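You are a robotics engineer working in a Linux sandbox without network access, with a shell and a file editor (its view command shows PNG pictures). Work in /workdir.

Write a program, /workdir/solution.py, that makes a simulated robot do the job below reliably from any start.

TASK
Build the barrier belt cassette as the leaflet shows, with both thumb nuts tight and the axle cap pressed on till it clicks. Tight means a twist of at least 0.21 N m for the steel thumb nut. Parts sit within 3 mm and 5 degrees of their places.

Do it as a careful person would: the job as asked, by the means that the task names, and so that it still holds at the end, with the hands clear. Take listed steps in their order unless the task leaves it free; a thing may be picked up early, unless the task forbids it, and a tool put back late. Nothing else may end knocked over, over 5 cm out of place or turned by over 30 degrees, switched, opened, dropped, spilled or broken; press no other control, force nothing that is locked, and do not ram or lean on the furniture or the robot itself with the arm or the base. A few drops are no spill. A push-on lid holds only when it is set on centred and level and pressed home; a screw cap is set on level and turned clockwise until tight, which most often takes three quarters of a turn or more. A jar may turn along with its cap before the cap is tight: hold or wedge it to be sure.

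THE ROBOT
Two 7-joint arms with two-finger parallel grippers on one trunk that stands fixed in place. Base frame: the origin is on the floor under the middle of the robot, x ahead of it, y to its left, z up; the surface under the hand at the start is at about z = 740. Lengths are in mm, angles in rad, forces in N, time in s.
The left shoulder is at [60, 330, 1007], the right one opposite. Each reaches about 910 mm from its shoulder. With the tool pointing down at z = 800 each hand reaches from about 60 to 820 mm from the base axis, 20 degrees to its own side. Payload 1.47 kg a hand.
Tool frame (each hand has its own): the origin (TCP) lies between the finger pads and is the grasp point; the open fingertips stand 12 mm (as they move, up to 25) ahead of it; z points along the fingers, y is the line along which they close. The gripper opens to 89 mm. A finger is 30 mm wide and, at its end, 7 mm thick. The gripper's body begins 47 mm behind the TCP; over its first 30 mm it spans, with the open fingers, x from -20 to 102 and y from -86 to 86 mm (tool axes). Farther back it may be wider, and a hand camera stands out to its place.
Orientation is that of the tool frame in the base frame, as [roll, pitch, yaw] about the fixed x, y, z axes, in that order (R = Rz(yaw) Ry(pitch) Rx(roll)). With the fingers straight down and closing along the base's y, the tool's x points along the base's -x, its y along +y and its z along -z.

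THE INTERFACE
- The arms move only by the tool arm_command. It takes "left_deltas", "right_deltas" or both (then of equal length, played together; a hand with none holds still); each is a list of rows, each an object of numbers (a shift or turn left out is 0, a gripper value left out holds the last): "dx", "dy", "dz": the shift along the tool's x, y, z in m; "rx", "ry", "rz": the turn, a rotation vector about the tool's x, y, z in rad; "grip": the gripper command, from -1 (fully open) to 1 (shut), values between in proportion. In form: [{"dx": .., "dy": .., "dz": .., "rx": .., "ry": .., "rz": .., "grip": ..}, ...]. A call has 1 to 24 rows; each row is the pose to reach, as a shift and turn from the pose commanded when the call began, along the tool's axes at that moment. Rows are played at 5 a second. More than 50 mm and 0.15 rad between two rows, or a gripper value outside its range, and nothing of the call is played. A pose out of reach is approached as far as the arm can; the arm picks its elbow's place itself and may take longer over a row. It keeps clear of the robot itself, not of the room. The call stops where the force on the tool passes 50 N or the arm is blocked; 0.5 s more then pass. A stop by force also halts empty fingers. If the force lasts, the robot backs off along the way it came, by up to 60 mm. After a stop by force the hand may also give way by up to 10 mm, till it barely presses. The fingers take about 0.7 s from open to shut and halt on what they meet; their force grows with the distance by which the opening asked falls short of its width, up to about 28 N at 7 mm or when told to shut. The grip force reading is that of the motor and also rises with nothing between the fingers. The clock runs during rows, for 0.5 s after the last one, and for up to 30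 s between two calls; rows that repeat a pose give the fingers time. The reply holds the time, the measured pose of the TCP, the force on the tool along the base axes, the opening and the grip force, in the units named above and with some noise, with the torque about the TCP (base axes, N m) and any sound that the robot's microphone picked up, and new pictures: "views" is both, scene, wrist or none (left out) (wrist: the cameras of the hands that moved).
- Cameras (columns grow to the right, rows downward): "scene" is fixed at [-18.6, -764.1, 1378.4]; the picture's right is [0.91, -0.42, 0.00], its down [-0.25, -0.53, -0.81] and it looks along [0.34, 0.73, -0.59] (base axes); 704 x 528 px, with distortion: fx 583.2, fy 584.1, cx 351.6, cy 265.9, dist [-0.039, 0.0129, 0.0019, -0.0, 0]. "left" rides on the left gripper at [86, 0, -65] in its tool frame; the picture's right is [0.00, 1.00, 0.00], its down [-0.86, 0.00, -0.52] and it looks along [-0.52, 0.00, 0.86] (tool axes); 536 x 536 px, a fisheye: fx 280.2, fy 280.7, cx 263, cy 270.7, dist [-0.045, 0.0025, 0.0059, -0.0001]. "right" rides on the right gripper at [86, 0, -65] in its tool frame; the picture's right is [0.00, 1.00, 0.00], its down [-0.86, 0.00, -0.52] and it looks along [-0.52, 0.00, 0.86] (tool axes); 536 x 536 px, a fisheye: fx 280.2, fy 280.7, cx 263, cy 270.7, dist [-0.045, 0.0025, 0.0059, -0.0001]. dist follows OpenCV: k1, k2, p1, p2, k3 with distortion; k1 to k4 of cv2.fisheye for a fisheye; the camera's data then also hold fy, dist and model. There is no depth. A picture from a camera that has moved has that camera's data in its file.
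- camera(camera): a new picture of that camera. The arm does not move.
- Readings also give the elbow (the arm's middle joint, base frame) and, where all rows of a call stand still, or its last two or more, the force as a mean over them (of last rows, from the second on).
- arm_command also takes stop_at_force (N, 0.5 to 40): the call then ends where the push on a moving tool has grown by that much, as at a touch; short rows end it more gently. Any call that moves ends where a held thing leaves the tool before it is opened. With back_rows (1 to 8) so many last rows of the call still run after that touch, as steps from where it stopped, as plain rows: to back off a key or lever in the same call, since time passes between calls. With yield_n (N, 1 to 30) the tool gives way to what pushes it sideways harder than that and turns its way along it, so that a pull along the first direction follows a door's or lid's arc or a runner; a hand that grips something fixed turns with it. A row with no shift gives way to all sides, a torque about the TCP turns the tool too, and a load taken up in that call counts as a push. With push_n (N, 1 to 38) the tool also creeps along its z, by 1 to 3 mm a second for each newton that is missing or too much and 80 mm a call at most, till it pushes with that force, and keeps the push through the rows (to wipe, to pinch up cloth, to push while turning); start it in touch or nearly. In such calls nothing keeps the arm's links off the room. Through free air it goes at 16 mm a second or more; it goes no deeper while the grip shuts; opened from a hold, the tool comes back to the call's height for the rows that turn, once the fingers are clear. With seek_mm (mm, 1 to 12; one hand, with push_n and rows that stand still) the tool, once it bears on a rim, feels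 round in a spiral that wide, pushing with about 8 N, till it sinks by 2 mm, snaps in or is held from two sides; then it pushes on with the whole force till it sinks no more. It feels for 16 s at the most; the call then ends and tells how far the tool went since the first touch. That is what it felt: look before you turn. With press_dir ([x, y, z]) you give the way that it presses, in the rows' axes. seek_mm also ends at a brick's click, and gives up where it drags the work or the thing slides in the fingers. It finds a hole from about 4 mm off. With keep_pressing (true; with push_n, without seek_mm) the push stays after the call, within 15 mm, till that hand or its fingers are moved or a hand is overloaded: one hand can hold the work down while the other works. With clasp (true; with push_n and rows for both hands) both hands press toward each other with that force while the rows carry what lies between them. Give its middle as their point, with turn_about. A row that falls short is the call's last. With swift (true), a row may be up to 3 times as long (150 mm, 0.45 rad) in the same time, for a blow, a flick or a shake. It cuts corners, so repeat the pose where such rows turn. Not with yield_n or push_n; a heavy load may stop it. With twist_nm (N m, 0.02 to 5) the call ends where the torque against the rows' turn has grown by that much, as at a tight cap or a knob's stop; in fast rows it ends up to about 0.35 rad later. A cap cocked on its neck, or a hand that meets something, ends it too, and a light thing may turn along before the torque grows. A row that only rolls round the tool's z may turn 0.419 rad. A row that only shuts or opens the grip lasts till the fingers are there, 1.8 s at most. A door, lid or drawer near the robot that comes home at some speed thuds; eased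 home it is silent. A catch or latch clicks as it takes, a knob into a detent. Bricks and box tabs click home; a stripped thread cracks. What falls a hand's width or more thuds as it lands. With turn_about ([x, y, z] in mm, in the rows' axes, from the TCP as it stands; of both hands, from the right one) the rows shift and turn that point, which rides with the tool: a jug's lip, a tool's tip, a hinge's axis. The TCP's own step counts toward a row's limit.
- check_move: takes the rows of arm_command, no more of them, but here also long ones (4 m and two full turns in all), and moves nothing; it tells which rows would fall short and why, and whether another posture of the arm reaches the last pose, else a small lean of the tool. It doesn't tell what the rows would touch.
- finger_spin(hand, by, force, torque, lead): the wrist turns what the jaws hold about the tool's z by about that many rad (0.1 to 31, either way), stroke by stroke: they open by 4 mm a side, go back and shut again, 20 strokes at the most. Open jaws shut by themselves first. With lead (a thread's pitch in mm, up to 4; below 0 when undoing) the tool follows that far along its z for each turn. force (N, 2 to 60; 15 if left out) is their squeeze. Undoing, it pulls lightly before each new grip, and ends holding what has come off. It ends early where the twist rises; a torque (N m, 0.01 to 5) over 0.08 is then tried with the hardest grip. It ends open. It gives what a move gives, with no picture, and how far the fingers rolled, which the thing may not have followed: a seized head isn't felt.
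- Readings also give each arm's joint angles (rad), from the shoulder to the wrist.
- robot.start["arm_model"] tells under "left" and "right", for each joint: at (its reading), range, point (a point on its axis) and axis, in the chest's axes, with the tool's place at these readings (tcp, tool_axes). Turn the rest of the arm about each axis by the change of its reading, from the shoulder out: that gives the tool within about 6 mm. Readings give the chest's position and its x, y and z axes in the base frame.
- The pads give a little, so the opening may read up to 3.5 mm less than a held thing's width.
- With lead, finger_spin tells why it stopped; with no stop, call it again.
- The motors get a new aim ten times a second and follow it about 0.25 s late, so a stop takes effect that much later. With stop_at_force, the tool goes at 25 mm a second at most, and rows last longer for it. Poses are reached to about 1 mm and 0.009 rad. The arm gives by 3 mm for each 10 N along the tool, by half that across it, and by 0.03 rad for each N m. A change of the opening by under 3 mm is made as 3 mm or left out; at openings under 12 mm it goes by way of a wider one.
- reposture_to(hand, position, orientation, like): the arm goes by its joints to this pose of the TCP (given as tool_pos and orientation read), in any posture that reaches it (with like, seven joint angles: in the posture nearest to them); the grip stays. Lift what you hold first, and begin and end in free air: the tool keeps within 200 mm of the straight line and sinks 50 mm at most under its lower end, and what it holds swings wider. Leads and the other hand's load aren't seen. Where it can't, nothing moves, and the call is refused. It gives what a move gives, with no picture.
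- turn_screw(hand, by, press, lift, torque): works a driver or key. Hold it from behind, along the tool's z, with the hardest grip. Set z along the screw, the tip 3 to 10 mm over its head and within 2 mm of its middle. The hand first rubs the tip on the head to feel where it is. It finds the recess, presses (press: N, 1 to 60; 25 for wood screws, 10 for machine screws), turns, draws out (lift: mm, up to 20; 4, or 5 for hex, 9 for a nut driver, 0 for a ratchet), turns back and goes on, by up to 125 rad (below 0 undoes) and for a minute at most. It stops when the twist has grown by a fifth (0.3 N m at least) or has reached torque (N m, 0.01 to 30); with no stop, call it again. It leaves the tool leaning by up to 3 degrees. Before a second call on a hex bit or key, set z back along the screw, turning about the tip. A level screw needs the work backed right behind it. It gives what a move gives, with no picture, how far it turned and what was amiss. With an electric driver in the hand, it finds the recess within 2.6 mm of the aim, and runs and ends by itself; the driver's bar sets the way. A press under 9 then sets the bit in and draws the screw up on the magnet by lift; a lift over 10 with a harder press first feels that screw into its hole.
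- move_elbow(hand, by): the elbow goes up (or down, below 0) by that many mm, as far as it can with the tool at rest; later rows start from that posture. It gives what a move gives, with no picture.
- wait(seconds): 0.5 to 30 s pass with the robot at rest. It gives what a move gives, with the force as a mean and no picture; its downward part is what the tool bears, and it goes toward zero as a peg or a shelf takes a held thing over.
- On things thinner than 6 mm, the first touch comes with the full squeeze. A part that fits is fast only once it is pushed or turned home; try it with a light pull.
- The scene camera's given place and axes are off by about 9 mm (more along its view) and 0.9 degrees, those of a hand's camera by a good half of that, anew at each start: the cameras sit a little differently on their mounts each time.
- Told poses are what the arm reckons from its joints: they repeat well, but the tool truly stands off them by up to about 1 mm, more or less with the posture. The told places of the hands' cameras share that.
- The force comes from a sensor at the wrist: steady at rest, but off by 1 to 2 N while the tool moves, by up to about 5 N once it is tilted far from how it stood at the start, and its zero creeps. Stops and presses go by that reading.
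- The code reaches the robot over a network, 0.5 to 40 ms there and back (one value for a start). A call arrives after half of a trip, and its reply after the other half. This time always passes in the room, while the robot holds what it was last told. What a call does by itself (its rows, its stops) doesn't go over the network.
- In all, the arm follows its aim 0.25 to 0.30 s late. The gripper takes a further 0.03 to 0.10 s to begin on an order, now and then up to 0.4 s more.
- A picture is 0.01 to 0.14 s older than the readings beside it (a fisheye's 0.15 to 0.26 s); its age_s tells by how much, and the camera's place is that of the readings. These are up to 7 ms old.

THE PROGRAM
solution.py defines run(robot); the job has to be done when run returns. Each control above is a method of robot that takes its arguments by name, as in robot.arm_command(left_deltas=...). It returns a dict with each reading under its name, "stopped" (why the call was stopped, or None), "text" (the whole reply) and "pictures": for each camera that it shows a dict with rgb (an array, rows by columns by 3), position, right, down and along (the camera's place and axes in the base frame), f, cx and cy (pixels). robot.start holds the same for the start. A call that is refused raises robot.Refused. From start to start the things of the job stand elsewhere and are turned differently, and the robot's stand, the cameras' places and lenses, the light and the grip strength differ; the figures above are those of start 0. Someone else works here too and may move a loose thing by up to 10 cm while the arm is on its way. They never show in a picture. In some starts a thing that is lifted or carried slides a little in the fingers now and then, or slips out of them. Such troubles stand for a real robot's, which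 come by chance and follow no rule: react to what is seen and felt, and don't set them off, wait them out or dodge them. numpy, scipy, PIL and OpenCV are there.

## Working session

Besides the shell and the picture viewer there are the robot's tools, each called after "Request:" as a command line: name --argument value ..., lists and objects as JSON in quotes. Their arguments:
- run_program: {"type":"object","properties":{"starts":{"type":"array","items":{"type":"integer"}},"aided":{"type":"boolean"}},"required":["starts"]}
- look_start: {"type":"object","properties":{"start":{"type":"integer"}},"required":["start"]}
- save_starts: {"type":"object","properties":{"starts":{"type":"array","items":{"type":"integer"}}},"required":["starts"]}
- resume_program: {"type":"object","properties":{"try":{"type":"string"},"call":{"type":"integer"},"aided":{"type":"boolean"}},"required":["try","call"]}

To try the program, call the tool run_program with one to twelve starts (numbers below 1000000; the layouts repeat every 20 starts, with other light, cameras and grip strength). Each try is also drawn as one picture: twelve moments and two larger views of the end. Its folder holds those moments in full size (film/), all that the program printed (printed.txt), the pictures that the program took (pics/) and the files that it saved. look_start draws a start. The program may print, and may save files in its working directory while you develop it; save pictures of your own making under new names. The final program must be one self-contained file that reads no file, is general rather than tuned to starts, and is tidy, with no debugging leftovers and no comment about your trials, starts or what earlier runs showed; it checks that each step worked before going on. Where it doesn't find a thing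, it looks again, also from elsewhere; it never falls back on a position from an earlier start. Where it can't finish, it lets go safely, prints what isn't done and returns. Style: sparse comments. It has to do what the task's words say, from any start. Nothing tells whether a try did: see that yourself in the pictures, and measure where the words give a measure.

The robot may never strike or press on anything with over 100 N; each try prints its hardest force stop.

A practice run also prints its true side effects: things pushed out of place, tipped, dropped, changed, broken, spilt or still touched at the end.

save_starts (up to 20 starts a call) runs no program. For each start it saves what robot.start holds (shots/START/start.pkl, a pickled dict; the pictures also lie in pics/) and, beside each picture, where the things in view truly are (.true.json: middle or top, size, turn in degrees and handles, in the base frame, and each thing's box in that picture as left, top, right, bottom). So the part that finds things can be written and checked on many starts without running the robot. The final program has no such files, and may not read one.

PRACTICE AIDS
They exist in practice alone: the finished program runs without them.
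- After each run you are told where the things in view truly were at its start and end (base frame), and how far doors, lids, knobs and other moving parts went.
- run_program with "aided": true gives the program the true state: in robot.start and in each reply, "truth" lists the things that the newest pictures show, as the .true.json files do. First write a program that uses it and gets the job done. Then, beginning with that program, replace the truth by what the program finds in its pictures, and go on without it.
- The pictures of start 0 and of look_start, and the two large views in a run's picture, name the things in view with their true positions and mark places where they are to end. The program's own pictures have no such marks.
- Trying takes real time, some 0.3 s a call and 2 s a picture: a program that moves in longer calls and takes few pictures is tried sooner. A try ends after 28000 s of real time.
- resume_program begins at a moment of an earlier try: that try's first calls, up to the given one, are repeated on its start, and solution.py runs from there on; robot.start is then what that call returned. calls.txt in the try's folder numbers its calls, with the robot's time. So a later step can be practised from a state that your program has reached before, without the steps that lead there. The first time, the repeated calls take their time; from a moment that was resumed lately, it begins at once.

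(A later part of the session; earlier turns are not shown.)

```bash
cd /workdir && ls && ls src && wc -l src/*.py && cat final.py build.py
```

```text
base3.json
bench7.pkl
build.py
cal7.pkl
cand.pkl
cases.py
check.py
crop.py
ed.py
final.py
final_v1.py
final_v2.py
final_v3.py
fitlab.py
geo.py
he3.json
kin.py
lab.py
lab2.py
lab3.py
lab4.py
lg
m1.py
m2.py
m2b.py
m3.py
m4.json
m4.py
m5.json
m5.py
mini.py
mkstate.py
p.py
pics
runs
sheet.py
shots
slides.py
solution.py
src
src_025
src_029
src_030
src_038
src_048
start0
sumry.py
t1.py
t10.py
t11.py
t12.py
t13.py
t14.py
t15.py
t16.py
t17.py
t18.py
t19.py
t2.py
t20.py
t21.py
t22.py
t23.py
t24.py
t25.py
t26.py
t27.py
t28.py
t29.py
t3.py
t30.py
t31.py
t32.py
t33.py
t34.py
t35.py
t36.py
t37.py
t38.py
t39.py
t4.py
t40.py
t41.py
t42.py
t5.py
t50.py
t51.py
t52.py
t53.py
t54.py
t55.py
t56.py
t57.py
t58.py
t59.py
t6.py
t60.py
t61.py
t62.py
t63.py
t64.py
t65.py
t66.py
t67.py
t68.py
t69.py
t7.py
t70.py
t71.py
t72.py
t73.pkl
t73.py
t74.py
t74_0.pkl
t74_1.pkl
t75.py
t76.py
t77.py
t78.py
t79.py
t8.py
t80.py
t9.py
tb
top.py
tr
truth20.json
v
a_core.py
b_shapes.py
b_vision.py
c_arm.py
d_bench.py
d_search.py
dev.py
dev_gather.py
e_job.py
   102 src/a_core.py
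   245 src/b_shapes.py
   227 src/b_vision.py
   194 src/c_arm.py
   298 src/d_bench.py
   297 src/d_search.py
   120 src/dev.py
    34 src/dev_gather.py
   681 src/e_job.py
  2198 total
import ast,sys,re,collections
src=''.join(open(f'src/{n}.py').read() for n in ('a_core','b_shapes','b_vision','c_arm','d_bench','d_search','e_job'))
src=''.join(l for l in src.splitlines(True) if not l.rstrip().endswith('#DEV'))
src=src.replace("except Failed as trouble:\n","except Failed:\n")
tree=ast.parse(src);open(sys.argv[1] if len(sys.argv)>1 else 'solution.py','w').write(src)
# unused names
words=collections.Counter(re.findall(r'[A-Za-z_]\w*',src))
for n in ast.walk(tree):
    if isinstance(n,(ast.FunctionDef,ast.ClassDef)) and words[n.name]<2 and n.name not in('run','__add__'): print('unused',n.name)
    if isinstance(n,ast.FunctionDef):
        st={x.id for x in ast.walk(n) if isinstance(x,ast.Name) and isinstance(x.ctx,ast.Store)}|{a.arg for a in n.args.args}
        ld={x.id for x in ast.walk(n) if isinstance(x,ast.Name) and isinstance(x.ctx,ast.Load)}
        if st-ld-{'_','self'}: print('unused in',n.name,st-ld-{'_','self'})
for n in tree.body:
    for x in ast.walk(n) if isinstance(n,(ast.Assign,ast.Import,ast.ImportFrom)) else []:
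        name=x.id if isinstance(x,ast.Name) and isinstance(x.ctx,ast.Store) else (x.asname or x.name) if isinstance(x,ast.alias) else None
        if name and words[name]<2: print('unused',name)
L=src.split('\n');print(len(L),'lines; over 120:',sum(len(l)>120 for l in L),'max',max(map(len,L)),'log' in re.findall(r'\blog(?=\()(?<!np\.log)',src))
import sys,base64,zlib,pickle,glob
# build.py UNTIL DROPS [run:done ...]   DROPS: 0 or count@first-last
src=''.join(open(f'src/{n}.py').read() for n in ('a_core','b_shapes','b_vision','c_arm','d_bench','d_search','e_job'))
states={}
for a in sys.argv[3:]:
    run,done=a.split(':');raw=open(f'runs/{run}/state{int(done):02d}.pkl','rb').read();s=pickle.loads(raw)
    t=[l.split()[3] for l in open(f'runs/{run}/trace.txt') if l.startswith(f"{s['calls']} ")] or [l.split()[3] for l in open(f'runs/{run}/trace.txt') if l.startswith(f"{s['calls']-1} ")]
    print(run,'resume at call',s['calls'],t);states[float(t[0][1:])]=base64.b64encode(zlib.compress(raw)).decode()
open('solution.py','w').write(src+open('src/dev.py').read()+f'\nUNTIL={sys.argv[1]}\nDROPS={sys.argv[2]!r}\nSTATES={states!r}\n')
compile(open('solution.py').read(),'s','exec')
```

```bash
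cd /workdir && cat src/e_job.py | head -360
```

```text
# The job

TRAVEL, HIGH = 165.0, 260.0
OPEN, LET_GO = 10.0, 6.0
PATIENCE = 1800
SURVEY = {'right': [(380, -470), (560, -400), (560, -150), (380, -150)], 'left': [(380, 300), (560, 300), (470, 100)]}
FEEL = [(0, 0)] + [tuple(point[:2]) for radius in (0.9, 1.8) for point in ring(radius, 0, 4)]
TAPS = [[(0, 0), (0, 0), (0.6, 0), (-0.6, 0)], [(0, 0), (0, 0.6), (0, -0.6), (1.2, 0), (-1.2, 0)], FEEL[:5]]
MEETING = shift(420, 0, HIGH - 40)


class Stuck(Exception):
    """The job can't go on."""


def turns_of(pose, kind):
    count = KINDS[kind].turns
    return [pose @ spin(z=turn * TURN / count) for turn in range(count)]


def leeway(room):
    """A rating of the hand's room."""
    return np.interp(room, (-5, -3, 0, 1, 5), (-1000, -200, -60, -20, 0))


@dataclass
class Move:
    """One part on its way. Seat is in the base's frame, held is the part's pose in the tool's,
    rest is how it is to be set down (None to hand it over), and push is its shift if it is only pushed."""
    arm: Arm
    thing: Thing
    hold: Hold
    step: Step = None
    seat: np.ndarray = None
    rest: np.ndarray = field(default_factory=shift)
    held: np.ndarray = None
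    push: np.ndarray = None

    @property
    def tool(self):
        return self.thing.pose @ self.hold.tool

    @property
    def holding(self):
        return self.held is not None and abs(self.arm.gap - self.hold.width) < 2.5


class Job:
    def __init__(self, robot):
        readings = dict(robot.start)
        self.arms = [Arm(robot, side, readings) for side in ('right', 'left')]
        self.bench, self.busy, self.misses = Bench(), None, []

    def use(self, arm):
        if self.busy not in (None, arm):
            self.busy.rise(HIGH)
            self.busy.park()
        self.busy = arm

    # Looking round

    def scan(self, arm, inward):
        self.use(arm)
        views = []
        for x, y in SURVEY[arm.side]:
            arm.swing(camera_over(x, y - arm.sign * inward, -arm.sign * TURN / 4, 375))
            views.append(arm.look())
        return views

    def orbit(self, arm, centre, radius, height):
        """Views of a place from all round."""
        poses = [camera_over(*centre[:2, 3], arm.bearing(centre) + deg(roll), height - lower) @ shift(x=radius)
                 for roll, lower in ((60, 0), (140, 35), (220, 0), (300, 35))[::arm.sign]]
        arm.swing(poses[0])
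        views = []
        for pose in poses:
            if arm.go(pose) or not views:
                views.append(arm.look())
        return views

    def vantage(self, arm, pose):
        """The place nearest to a pose over which an arm can turn its hand freely."""
        tall = self.bench.clutter[self.bench.clutter[:, 2] > 170, :2]
        for share in np.linspace(0, 1, 16):
            spot = shift(*pose[:2, 3] * (1 - share) + share * np.array([420, 150 * arm.sign]))
            easy = not arm.strain(spot @ DOWN) and 270 < arm.reach(spot @ DOWN) < 590
            if easy and ranges(tall, spot[:2, 3]).min(initial=np.inf) > 145:
                break
        return spot

    def find_base(self, arm):
        """Finds the base, and from it how an arm's camera sits. Returns the wide views and the close ones."""
        bench, yaws = self.bench, np.arange(72) * TURN / 72
        for inward in (0, 80):
            arm.mount = np.eye(4)
            wide = self.scan(arm, inward)
            if bench.base is None or inward:
                finds = [candidates(view, bench.built, shift(440, -50), 250, yaws, 3, 1)[0] for view in wide]
                bench.base = max(finds, key=lambda find: find[1])[0]
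            close = self.orbit(arm, bench.base, 20, 300)
            bench.base, support = calibrate(close, wide, bench.built, bench.base)
            log('calibrated', arm.side, six_of(arm.mount) * (1, 1, 1, 100, 100, 100), bench.base, support)  #DEV
            if support > 0.5:
                return wide, close
        raise Stuck('the base was not found')

    def survey(self):
        bench, views, close = self.bench, [], []
        for arm in self.arms:
            arm.park()
        for arm in self.arms:
            wide, around = self.find_base(arm)
            views, close = views + wide, close + around
        bench.register(views)
        bench.map_clutter(views + close)
        for arm in self.arms:
            arm.wall = np.percentile(arm.sign * CELLS[bench.table & (CELLS[..., 0] < 400), 1], 99)
            while arm.aside < 530 and ranges(bench.clutter, (400, (arm.aside + 25) * arm.sign)).min() > 90:
                arm.aside += 25

    def look_round(self, place):
        """Views of a place from all round, by the arm that gets nearest."""
        arm = min(self.arms, key=lambda arm: apart(self.vantage(arm, place), place) - 30 * (arm is self.busy))
        self.use(arm)
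        arm.rise(HIGH)
        arm.set_gap(FULL_GAP)
        centre = self.vantage(arm, place)
        views = self.orbit(arm, centre, 115, 325)
        nearest = min(views, key=lambda view: apart(view.eye, self.bench.base))
        if apart(nearest.eye, self.bench.base) < 130:
            self.bench.follow_base(nearest)
        return views, centre

    def find(self, kind, place, views, centre):
        """Searches for a missing part from where it was last, and on over the whole table."""
        bench, best = self.bench, Thing(kind, place)
        spots = CELLS[bench.table & (CELLS[..., 0] < 700)]
        while True:
            thing = search(views, kind, centre, 230, bench.known(), bench.table, [place])
            if thing.merit > 0.38 and apart(thing.pose, centre) > 70:
                closer = self.look_round(thing.pose)[0]
                thing = search(closer, kind, thing.pose, 80, bench.known(), bench.table, [thing.pose])
            log('  found', kind, carry(thing.pose, middle_of(thing.shape)), 'up', thing.pose[:3, 2], thing.merit, np.round(getattr(thing, 'info', 0), 2))  #DEV
            best = max(best, thing, key=lambda thing: thing.merit)
            spots = spots[np.minimum(ranges(spots, centre[:2, 3]), ranges(spots, place[:2, 3]) + 50) > 190]
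            if best.merit > (0.53 if kind in ('roller', 'pillar', 'nut') else 0.61) or not len(spots):
                break
            nearest = spots[ranges(spots, best.pose[:2, 3]).argmin()]
            place = shift(*spots[ranges(spots, nearest) < 200].mean(0))
            views, centre = self.look_round(place)
        if best.merit < 0.48:
            raise Stuck(f'the {kind} is nowhere on the table')
        bench.things.append(best)
        return best

    # Planning

    def drawback(self, arm, tool):
        """What speaks against a tool pose, grips that have missed there included."""
        return arm.awkwardness(tool) + sum(10 + 60 * (other is arm and np.abs(tool - miss)[:3, :3].max() < 0.4)
                                           for other, miss in self.misses if apart(tool, miss) < 25)

    def best_turn(self, arm, poses, hold, play, others):
        """Of poses in which a part looks the same, the one that suits the hand best, and its rating.
        At a seat it is best to have the camera's side toward the axle, for the shortest way over the cassette."""
        def rating(pose):
            tool = pose @ hold.tool
            inward = tool[:2, 0] @ (self.bench.base - pose)[:2, 3] * (apart(pose, self.bench.base) < 71)
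            return (self.bench.room(tool, (hold.width, hold.width + play), others) - self.drawback(arm, tool)
                    + inward / 25)
        return max(((rating(pose), pose) for pose in poses), key=lambda pair: pair[0])

    def next_steps(self):
        """The two pads go in either order."""
        return [step for step in self.bench.todo if step.hold] or self.bench.todo[:1]

    def plan(self):
        """The best choice of arm, part and hold for the next step."""
        bench, plans = self.bench, []
        for arm, step in product(self.arms, self.next_steps()):
            seats = turns_of(bench.base @ step.seat, step.kind)[:1 if step.hold else None]
            cassette = [] if step.hold else [(bench.built, bench.base)]
            for hold in [step.hold] if step.hold else KINDS[step.kind].holds:
                at_seat, seat = self.best_turn(arm, seats, hold, LET_GO, cassette)
                for thing in bench.at_hand(step.kind):
                    near = [(shape, pose) for shape, pose in bench.known(thing) if apart(pose, thing.pose) < 220]
                    at_part, pose = self.best_turn(arm, turns_of(thing.pose, step.kind), hold, OPEN, near)
                    rating = 2 * at_seat + at_part + 5 * (arm is self.busy) - 0.3 * max(0, -arm.sign * pose[1, 3] - 20)
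                    plans.append((rating, pose, Move(arm, thing, hold, step, inverse(bench.base) @ seat)))
        rating, pose, move = max(plans, key=lambda plan: plan[0])
        move.thing.pose = pose
        return move

    def cramped(self, move):
        """Whether the usual hold has no room, is out of reach, or has missed twice."""
        room = clearance(move.tool, move.hold.width + OPEN, self.bench.obstacles(move.thing))
        log('  room', room)  #DEV
        missed = sum(apart(move.tool, miss) < 25 for _, miss in self.misses)
        return room < 1 or not move.arm.can_reach(move.tool) or missed > 1

    def handiest(self, tool):
        return min(self.arms, key=lambda arm: self.drawback(arm, tool) - 3 * (arm is self.busy))

    def plan_rescue(self, thing):
        """The best way, if any, to take or push a part that lies wrong or has no room."""
        others, own = self.bench.obstacles(thing), carry(thing.pose, WHOLE_SHAPES[thing.kind].skin(4))
        others = others[ranges(others, thing.pose[:2, 3]) < 350]
        best, bar = None, -300
        for rating, tool, width, rest in regrips(thing):
            arm = self.handiest(tool)
            rating -= self.drawback(arm, tool)
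            if rating <= bar or clearance(tool, width + PLAY, own) < 0.5:
                continue
            rating += leeway(min(clearance(tool, gap, others) for gap in (width, width + PLAY)))
            move = Move(arm, thing, Hold(inverse(thing.pose) @ tool, width), rest=rest)
            if rating > bar and thing.kind == 'panel' and rest is not None:
                rating += min(0, self.plan_set_down(move, inverse(move.hold.tool))[0])
            if rating > bar:
                best, bar = move, rating
        for rating, tool, push in sorted(shoves(thing, self.bench), key=lambda shove: -shove[0]) if bar < 20 else []:
            arm = self.handiest(tool)
            rating -= self.drawback(arm, tool)
            if rating > bar and rating + leeway(clearance(tool, 0, others)) > bar:
                rating += leeway(min(clearance(shift(*way) @ tool, 0, others) for way in np.linspace(0, push, 8)))
                if rating > bar:
                    best, bar = Move(arm, thing, Hold(inverse(thing.pose) @ tool, 0), push=push), rating
        best and log('  rescue', best.arm.side, bar, best.tool, 'tilt', np.degrees(np.arctan2(best.tool[2, 0], -best.tool[2, 2])), 'width', best.hold.width, 'rest', best.rest if best.rest is None else best.rest[2, :3], 'push', best.push, 'room', clearance(best.tool, best.hold.width + PLAY * (best.push is None), others))  #DEV
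        return best

    def plan_set_down(self, move, held):
        """The rating and pose of the best place for a part: a free spot, or a slot for an upright panel."""
        bench, arm, thing = self.bench, move.arm, move.thing
        stands = move.rest[2, 2] > 0.99 or move.rest[2, 2] < -0.99 and thing.kind not in ONE_WAY_UP
        rest = move.rest
        places = [(0, slot) for slot in bench.free_slots(thing) if thing.kind == 'panel' and stands]
        if places:
            rest = np.eye(4) if rest[2, 2] > 0 else flipped(thing.shape, np.eye(4))
        else:
            spots, room = bench.free_spots(thing)
            ratings = np.minimum(room, 80) / 2 - 40 - np.abs(ranges(spots, arm.shoulder) - 430) / 10
            ratings -= ranges(spots, arm.pose[:2, 3]) / 30 + np.maximum(0, -arm.sign * spots[:, 1]) / 10
            for _ in range(14):
                spot = spots[ratings.argmax()]
                places += [(ratings.max(), flat(*spot, yaw)) for yaw in np.arange(12) * TURN / 12]
                ratings[ranges(spots, spot) < 50] -= 100
        others, later = bench.obstacles(thing), [] if stands else regrips(Thing(thing.kind, rest))[:48:8]

        def ease(tool, width, arms):
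            return leeway(clearance(tool, width + PLAY, others) / 3) - min(arm.awkwardness(tool) for arm in arms)

        best = -np.inf, None
        for rating, place in places:
            tool = place @ rest @ inverse(held)
            if rating - arm.awkwardness(tool) <= best[0]:
                continue
            rating += ease(tool, move.hold.width, [arm])
            if rating > best[0] and later:
                rating += max(regrip.rating - later[0].rating + ease(place @ regrip.tool, regrip.width, self.arms)
                              for regrip in later)
            best = max(best, (rating, place @ rest), key=lambda pair: pair[0])
        return best

    # Picking up and setting down

    def close_on(self, move, tool):
        """Shuts the fingers on a part and lifts it."""
        arm = move.arm
        arm.set_gap(0)
        move.held = nudge(six_of(inverse(arm.pose) @ tool) * (1, 0, 1, 0, 1, 0)) @ inverse(move.hold.tool)
        log('  gripped', arm.gap, arm.read('contact_force'))  #DEV
        if not move.step and arm.gap > 0.6 * move.hold.width:
            move.hold = move.hold._replace(width=arm.gap)
        if not move.holding:
            raise Failed('the grip missed')
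        if move.step:
            lifted = arm.go(raised(arm.aim, 30), step=10)
        else:
            lifted = arm.go(raised(arm.aim, TRAVEL - lowest(move.thing.shape, move.thing.pose)), step=5, stop_at_force=15)
        if not (lifted and move.holding):
            raise Failed('it did not come up')

    def pick(self, move):
        arm, hold, thing = move.arm, move.hold, move.thing
        self.use(arm)
        arm.rise(TRAVEL + 45)
        arm.swing(at_height(move.tool, TRAVEL + 45))
        arm.set_gap(hold.width + OPEN)
        reach_in = thing.shape.height - hold.tool[2, 3] + tip_reach(hold.width)
        if not self.bench.follow(thing, arm.look()):
            raise Failed('it is no longer there')
        if not arm.go(raised(move.tool, reach_in + 14), step=10, stop_at_force=6):
            raise Failed('the way to it is blocked')
        if not self.bench.follow(thing, arm.look()):
            raise Failed('it is no longer there')
        if not arm.go(raised(move.tool, reach_in + 5), move.tool, step=4, stop_at_force=5):
            raise Failed('the fingers met something')
        self.close_on(move, move.tool)

    def come_over(self, arm, tool, height=HIGH):
        """Goes above a tool pose, turning the hand while it is upright."""
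        return arm.go(upright(arm.aim, height), upright(tool, height), at_height(tool, height))

    def reach_for(self, move, gap):
        """Brings the fingers down to a part that lies anyhow."""
        arm, tool = move.arm, move.tool
        self.use(arm)
        arm.rise(HIGH)
        arm.swing(upright(tool, HIGH))
        arm.set_gap(gap)
        if not (self.come_over(arm, tool) and arm.go(raised(tool, 12), step=10, stop_at_force=6)):
            raise Failed('the way to it is blocked')
        arm.look()  #DEV
        if not arm.go(tool, step=2, stop_at_force=5):
            if arm.pose[2, 3] > tool[2, 3] + 3:
                raise Failed('the fingers met something')
            arm.go(raised(arm.aim, 1.2))

    def shove(self, move):
        """Pushes a part along with shut fingers, and returns where it should be."""
        arm = move.arm
        self.reach_for(move, 0)
        start = arm.aim
        arm.go(shift(*move.push) @ start, step=4, stop_at_force=4)
        way = arm.pose[:3, 3] - start[:3, 3]
        log('  pushed', way, arm.read('contact_force'))  #DEV
        arm.look()  #DEV
        arm.go(shift(*-4 * move.push / np.linalg.norm(move.push)) @ arm.aim)
        arm.go(at_height(arm.aim, TRAVEL), step=5, stop_at_force=8)
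        self.misses.append((arm, move.tool))
        return shift(*way) @ move.thing.pose

    def hand_over(self, move):
        """Turns a panel that is held by its edges upright, and passes it to the other hand for the usual hold."""
        giver, taker = sorted(self.arms, key=lambda arm: arm is not move.arm)
        hold, edge = KINDS['panel'].holds[0], move.held
        if edge[0, 2] > 0:
            edge = flipped(move.thing.shape, edge)
        poses = turns_of(MEETING, 'panel')
        pose = min(poses, key=lambda pose: giver.sign * (pose @ inverse(edge))[1, 2])
        if not (self.come_over(giver, pose @ inverse(edge)) and giver.go(pose @ inverse(edge)) and move.holding):
            raise Failed('it did not get to the other hand')
        pose = min(turns_of(giver.pose @ edge, 'panel'), key=lambda pose: taker.awkwardness(pose @ hold.tool))
        above = raised(pose @ hold.tool, 60)
        taken = taker.swing(shift(y=100 * taker.sign) @ above) and taker.go(above, gap=24)
        taker.look()  #DEV
        if taken and taker.go(pose @ hold.tool, step=5, stop_at_force=5):
            taker.set_gap(0)
        log('  handed', giver.pose, giver.gap, taker.pose, taker.gap, taker.force, giver.read('joint angles'))  #DEV
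        if abs(taker.gap - hold.width) > 2.5:
            taker.set_gap(24)
            taker.go(above, shift(y=100 * taker.sign) @ above)
            taker.park()
            raise Failed('the other hand did not take it')
        giver.set_gap(FULL_GAP)
        away = shift(y=70 * giver.sign) @ giver.aim
        giver.go(away, shift(y=120 * giver.sign) @ upright(away, HIGH))
        giver.park()
        move.arm, move.hold, move.held, move.step = taker, hold, inverse(hold.tool), self.bench.todo[0]
```

```bash
cd /workdir && sed -n 361,681p src/e_job.py
```

```text
        seat = self.best_turn(taker, turns_of(self.bench.base @ move.step.seat, 'panel'), hold, LET_GO, [])[1]
        self.busy, move.seat = taker, inverse(self.bench.base) @ seat
        if not taker.go(at_height(taker.aim, TRAVEL + hold.tool[2, 3])):
            raise Failed('it did not come down')

    def take_up(self, move):
        self.reach_for(move, move.hold.width + PLAY)
        if np.ptp(move.thing.cloud[:, 2]) < 6 and not move.arm.go(raised(move.tool, -5), step=1.2, stop_at_force=3):
            # The fingertips move ahead as they shut, and are to end just on the table.
            move.arm.go(raised(move.arm.aim, 2))
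        self.close_on(move, move.tool)
        if move.rest is None:
            self.hand_over(move)

    def set_down(self, move):
        """Stands a held part on the table or in the stand, and returns where."""
        arm, bench = move.arm, self.bench
        pose = self.plan_set_down(move, move.held)[1]
        log('  set down', pose, pose @ inverse(move.held))  #DEV
        height = TRAVEL + move.hold.tool[2, 3] if move.step and move.thing.kind == 'pad' else HIGH
        if not (self.come_over(arm, pose @ inverse(move.held), height) and move.holding):
            raise Failed('it did not get to a free place')
        arm.look()  #DEV
        if lowest(move.thing.shape, pose) > 1:
            if pose[2, 2] < 0:
                pose, move.held = flipped(move.thing.shape, pose), flipped(move.thing.shape, move.held)
            move.held = bench.follow_held(arm.look(), 'panel', move.held)
            move.seat = inverse(bench.base) @ pose
            self.feed_on(move, STAND_TOP)
        else:
            tool = pose @ inverse(move.held)
            tool = raised(tool, max(0, -carry(tool, hand_corners(move.hold.width))[:, 2].min()))
            if arm.go(raised(tool, 14), step=10, stop_at_force=5):
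                arm.go(raised(tool, -3), step=1.5, stop_at_force=3)
            log('  touched', arm.pose[2, 3] - tool[2, 3], arm.force)  #DEV
        if not move.holding:
            raise Failed('it slipped')
        arm.look()  #DEV
        self.let_go(move, PLAY)
        return pose

    def let_go(self, move, play=LET_GO):
        arm = move.arm
        if move.held is not None:
            move.thing.pose, move.held = arm.pose @ move.held, None
        arm.set_gap(min(FULL_GAP, max(arm.gap, move.hold.width + play)))
        if not arm.go(at_height(arm.aim, max(AXLE_TOP + 45, arm.aim[2, 3] + 40)), step=5, stop_at_force=8):
            raise Failed('the hand caught on something')

    # Fitting

    def over_seat(self, move, height, x=0.0, y=0.0):
        """The tool's pose with the part's foot at a height over its seat, and off it along the tool's x and y."""
        tool = self.bench.base @ at_height(move.seat, height) @ inverse(move.held)
        return shift(*upright(tool, 0)[:3, :2] @ (x, y)) @ tool

    def level(self, move):
        """The height of the held part's foot."""
        return (inverse(self.bench.base) @ move.arm.pose @ move.held)[2, 3]

    def detour(self, move, goal):
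        """The way to a pose that passes over the safest ground."""
        arm = move.arm
        poses = arm.way([goal], 28)
        line, bulge = np.array(poses)[:, :2, 3], np.sin(np.linspace(0, np.pi, len(poses)))[:, None]
        bows = [bow for bow in product(range(-200, 201, 20), repeat=2) if np.hypot(*bow) <= apart(arm.aim, goal)]
        ways = line + bulge * np.array(bows)[:, None]
        middles, lengths = (ways[:, 1:] + ways[:, :-1]) / 2, np.linalg.norm(np.diff(ways, axis=1), axis=2)
        costs = (self.bench.hazards(move.thing)[cells_of(middles)] + 20 * arm.unease(middles)) * lengths
        shifts = ways[costs.sum(1).argmin()] - line
        return arm.way([arm.rolled(shift(*by) @ pose, arm.roll(pose)) for by, pose in zip(shifts, poses)][1:], 36)

    def bring(self, move, goal):
        """Carries a part as low as is safe, so that it falls softly and within reach if it slips out."""
        arm, tops, poses = move.arm, self.bench.skyline(move.thing), self.detour(move, goal)
        bulk = np.vstack([Shape(gripper(arm.gap), []).cloud, carry(move.held, move.thing.shape.cloud)])
        clouds = np.array([carry(pose, bulk) for pose in poses])
        heights = np.array(poses)[:, 2, 3] + (tops[cells_of(clouds)] - clouds[..., 2]).max(1) + 20
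        heights[0], heights[-1] = max(heights[0], arm.aim[2, 3]), goal[2, 3]
        heights = np.minimum(ndimage.maximum_filter1d(heights, 3), goal[2, 3])
        goals = [at_height(pose, z) for pose, z in zip(poses, heights)]
        log('  bring', ' '.join('%.0f,%.0f,%.0f' % tuple((pose @ move.held)[:3, 3]) for pose in goals))  #DEV
        if not (arm.go(*goals[:-1], goal) and move.holding):
            raise Failed('it did not get to the cassette')

    def lookout(self, move, tool):
        """The tool's pose beside the cassette, turned alike, from which the camera looks straight down on it."""
        spot, aside = tool.copy(), 95 if move.thing.kind == 'lid' else 80
        spot[:2, 3] = carry(flat(*self.bench.base[:2, 3], yaw_of(tool)), (aside, 0, 0))[:2]
        return move.arm.rolled(spot, move.arm.roll(tool))

    def take_aim(self, move):
        arm, bench, kind = move.arm, self.bench, move.step.kind
        self.bring(move, self.lookout(move, self.over_seat(move, TRAVEL)))
        view = arm.look()
        move.held = bench.follow_held(view, kind, move.held)
        if not bench.follow_base(view, [(SHAPES[kind], view.hand @ move.held)]):
            raise Failed('the base is out of sight')

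    def descend(self, move, height, aside=0.0):
        arm = move.arm
        self.bring(move, self.over_seat(move, TRAVEL, aside))
        if not (arm.go(self.over_seat(move, AXLE_TOP + 12, aside))
                and arm.go(self.over_seat(move, height, aside), step=5, stop_at_force=5)):
            raise Failed('the way down is blocked')

    def tap_in(self, move, taps):
        """Taps a pad down till it finds its pocket, lightly so that it doesn't turn in the fingers."""
        arm, rim, gap = move.arm, move.step.entry, move.arm.gap
        self.descend(move, rim + 15, aside=-3)
        free = arm.torque
        if not arm.go(self.over_seat(move, rim + 9, -1.5), self.over_seat(move, rim + 4), step=3, stop_at_force=6):
            raise Failed('the way down is blocked')
        for x, y in taps:
            arm.go(self.over_seat(move, rim + 8, x, y), self.over_seat(move, rim + 4, x, y))
            if arm.gap < gap - 0.15:
                raise Failed('it has moved in the fingers')
            arm.resync()
            view = arm.look()
            self.bench.follow_seat(view, move.seat, [(SHAPES['pad'], view.hand @ move.held)])
            hover, rubbing = arm.force, (arm.torque - free)[1]
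            if abs(rubbing) > 0.12:
                # Lean the palm away from the rod that it rubs on.
                move.held = move.held @ spin(*move.hold.tool[:3, 1] * deg(-0.4) * np.sign(rubbing))
            rows = [self.over_seat(move, rim + 1.2, x, y)]
            for depth in (1.2, 2.4, 3.6):
                arm.play(rows + [self.over_seat(move, rim - depth, x, y)] * 2)
                rows = []
                if not move.holding:
                    raise Failed('it slipped')
                if hover[2] - arm.force[2] > 2:
                    break
            log('  tap', x, y, depth, self.level(move), rubbing, 'F', arm.force - hover)  #DEV
            if self.level(move) < rim - 1.3:
                return
        raise Failed('it does not go in')

    def feed_on(self, move, entry):
        """Sets a part on its rod or into its slot, feeling round if it sticks, and lets it down."""
        arm, kind = move.arm, move.thing.kind
        shallow = kind in ('nut', 'cap')
        self.descend(move, entry + 10)
        for x, y in FEEL:
            arm.go(self.over_seat(move, max(entry, min(self.level(move), entry + 7)) + 3, x, y))
            free = arm.go(self.over_seat(move, entry - (4 if shallow else 7), x, y), step=1.5, stop_at_force=7)
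            log('  enter', x, y, free, self.level(move), arm.force, arm.read('torque'))  #DEV
            if not move.holding:
                raise Failed('it slipped')
            if self.level(move) < entry - (2 if shallow else 3.5):
                break
        else:
            raise Failed('it does not go in')
        # The palm must stay above the axle, so the lowest rings slide the rest of the way, as does a part that binds.
        bottom = max(move.seat[2, 3] - 2, AXLE_TOP + 5 - 47 - move.hold.tool[2, 3] if kind in ('bush', 'drum') else 0)
        nearly = self.over_seat(move, min(bottom + 8, entry - 7), x, y)
        if free and not shallow and arm.go(nearly, step=5, stop_at_force=8):
            arm.go(self.over_seat(move, bottom, x, y), step=1.5, stop_at_force=6)
        log('  lowered', self.level(move), bottom, arm.force)  #DEV
        if kind == 'lid' and self.level(move) > STUD_TOP - 3:
            raise Failed('it rests on the studs')

    def lift_out(self, move):
        if move.holding and lowest(move.thing.shape, move.arm.pose @ move.held) < TRAVEL - 5:
            move.arm.go(raised(move.arm.aim, TRAVEL - self.level(move)), step=5, stop_at_force=15)

    def insert(self, move):
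        for taps in TAPS:
            self.take_aim(move)
            try:
                return self.tap_in(move, taps) if move.step.kind == 'pad' else self.feed_on(move, move.step.entry)
            except Failed as trouble:
                log('  trouble', trouble, move.arm.pose, move.arm.gap, move.arm.force)  #DEV
                if taps is TAPS[-1] or not move.holding:
                    raise
                self.lift_out(move)

    def tighten(self, move):
        arm = move.arm
        for _ in range(6):
            reply = arm.call('finger_spin', hand=arm.side, by=31, force=15, torque=0.27, lead=1.25)
            arm.resync()
            log('  spun', inverse(self.bench.base) @ arm.pose @ move.held, arm.gap)  #DEV
            if 'torque asked' in reply['text']:
                return
            if arm.gap < move.hold.width / 2:
                raise Failed('it has fallen off the stud')
        raise Failed('it does not get tight')

    def press(self, move):
        """Presses the cap with shut fingers till it clicks."""
        arm, top = move.arm, self.bench.base @ move.seat
        move.held = None
        arm.set_gap(move.hold.width + LET_GO)
        hover = upright(top @ move.hold.tool, top[2, 3] + move.thing.shape.height + tip_reach(0) + 14)
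        for _ in range(3):
            arm.go(hover)
            arm.set_gap(0)
            arm.go(raised(hover, -16), step=2, stop_at_force=4)
            log('  touch', arm.pose)  #DEV
            arm.play([arm.aim] * 14, push_n=38)
            heard = arm.readings['text']
            log('  pressed', arm.pose, arm.read('contact_force'))  #DEV
            arm.go(raised(arm.aim, 50))
            arm.resync()
            log('  off', arm.pose, arm.read('contact_force'))  #DEV
            if 'snap' in heard or 'click' in heard:
                return
        raise Failed('it does not click')

    def fit_part(self, move):
        self.insert(move)
        if move.step.kind == 'nut':
            self.tighten(move)
        if move.step.kind == 'cap':
            self.press(move)
        self.let_go(move)
        if move.step.kind == 'panel':
            # Edge on, a panel that sticks with one corner up looks like one that is in.
            above = raised(move.arm.aim, TRAVEL + move.hold.tool[2, 3] - move.arm.aim[2, 3])
            move.arm.go(above, self.lookout(move, above))
        view = move.arm.look()
        self.bench.follow_base(view, [(move.thing.shape, self.bench.base @ move.step.seat)])
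        if not self.bench.seated(move.step, view):
            raise Failed('it is not in its place')

    # Putting things right

    def back_off(self, move):
        """Frees the hand after a failure. Returns about where the part is now."""
        arm, place = move.arm, move.thing.pose if move.held is None else move.arm.pose
        if move.held is None:
            self.misses.append((arm, move.tool))
        elif move.thing.kind == 'pad' and arm.gap > 10:
            move.hold = move.hold._replace(width=arm.gap)
        try:
            if move.holding and move.step:
                self.lift_out(move)
                move.rest = shift()
                return self.set_down(move)
            if move.holding and move.rest is None and arm.pose[2, 3] > TRAVEL:
                move.rest = shift(*-move.thing.pose[:2, 3]) @ move.thing.pose
                return self.set_down(move)
            if move.holding:
                arm.go(at_height(arm.aim, 10), step=5, stop_at_force=4)
            self.let_go(move, PLAY)
        except Failed as trouble:
            log('  back off', trouble, arm.pose, arm.gap)  #DEV
            move.held, place = None, arm.pose
            arm.set_gap(min(FULL_GAP, move.hold.width + PLAY))
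            arm.go(at_height(arm.aim, HIGH), step=5, stop_at_force=20)
        return place

    def fell_into_place(self, kind, views):
        """Ticks off a step whose missing part is seen in its seat."""
        bench = self.bench
        for step in self.next_steps() if kind not in ('nut', 'cap') else []:
            if sum(apart(view.eye, bench.base) < 200 and bench.seated(step, view) for view in views) > 1:
                bench.tick_off(step)
                return True
        return False

    def next_move(self, kind, stray):
        """What to do next for a kind of part. A stray one that can't be gripped waits till its fellows are fitted."""
        move = self.plan_rescue(stray) if stray and not stray.ready else None
        if (not move or move.push is not None) and self.bench.at_hand(kind):
            move = self.plan()
            if self.cramped(move):
                move = self.plan_rescue(move.thing)
        if not move:
            raise Stuck(f'the {kind} lies where the hand cannot get at it')
        return move

    def do_next(self):
        bench, self.misses = self.bench, []
        kind, give_up = bench.todo[0].kind, self.busy.time + PATIENCE
        strays = [thing for thing in bench.stock(kind) if not thing.ready]
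        place = next((thing.pose for thing in strays + bench.stock(kind)), bench.base)
        bench.forget(*strays)
        for _ in range(12):
            if self.busy.time > give_up:
                break
            stray = None
            if bench.lacks(kind):
                views, centre = self.look_round(place)
                if self.fell_into_place(kind, views):
                    return
                stray = self.find(kind, place, views, centre)
            move = self.next_move(kind, stray)
            log(len(STEPS) - len(bench.todo), kind, move.step and move.step.seat[:2, 3], move.arm.side, move.thing.pose, move.arm.readings['time_s'])  #DEV
            try:
                if move.push is not None:
                    place = self.shove(move)
                    continue
                (self.pick if move.step else self.take_up)(move)
                if move.step:
                    self.fit_part(move)
                    return bench.tick_off(move.step)
                place = self.set_down(move)
            except Failed as trouble:
                log('  TROUBLE', trouble, move.arm.pose, move.arm.gap, move.arm.read('contact_force'))  #DEV
                move.arm.look()  #DEV
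                place = self.back_off(move)
            finally:
                bench.forget(move.thing)
        raise Stuck(f'the {kind} does not go into its place')

    def clear_away(self):
        for arm in sorted(self.arms, key=lambda arm: arm is not self.busy):
            arm.rise(HIGH)
            arm.park()


def run(robot):
    job = Job(robot)
    try:
        job.survey()
        while job.bench.todo:
            job.do_next()
    except (Failed, Stuck) as trouble:
        print(f'Stopped: {trouble}. Not fitted: {", ".join(step.kind for step in job.bench.todo)}.')
    job.clear_away()
```

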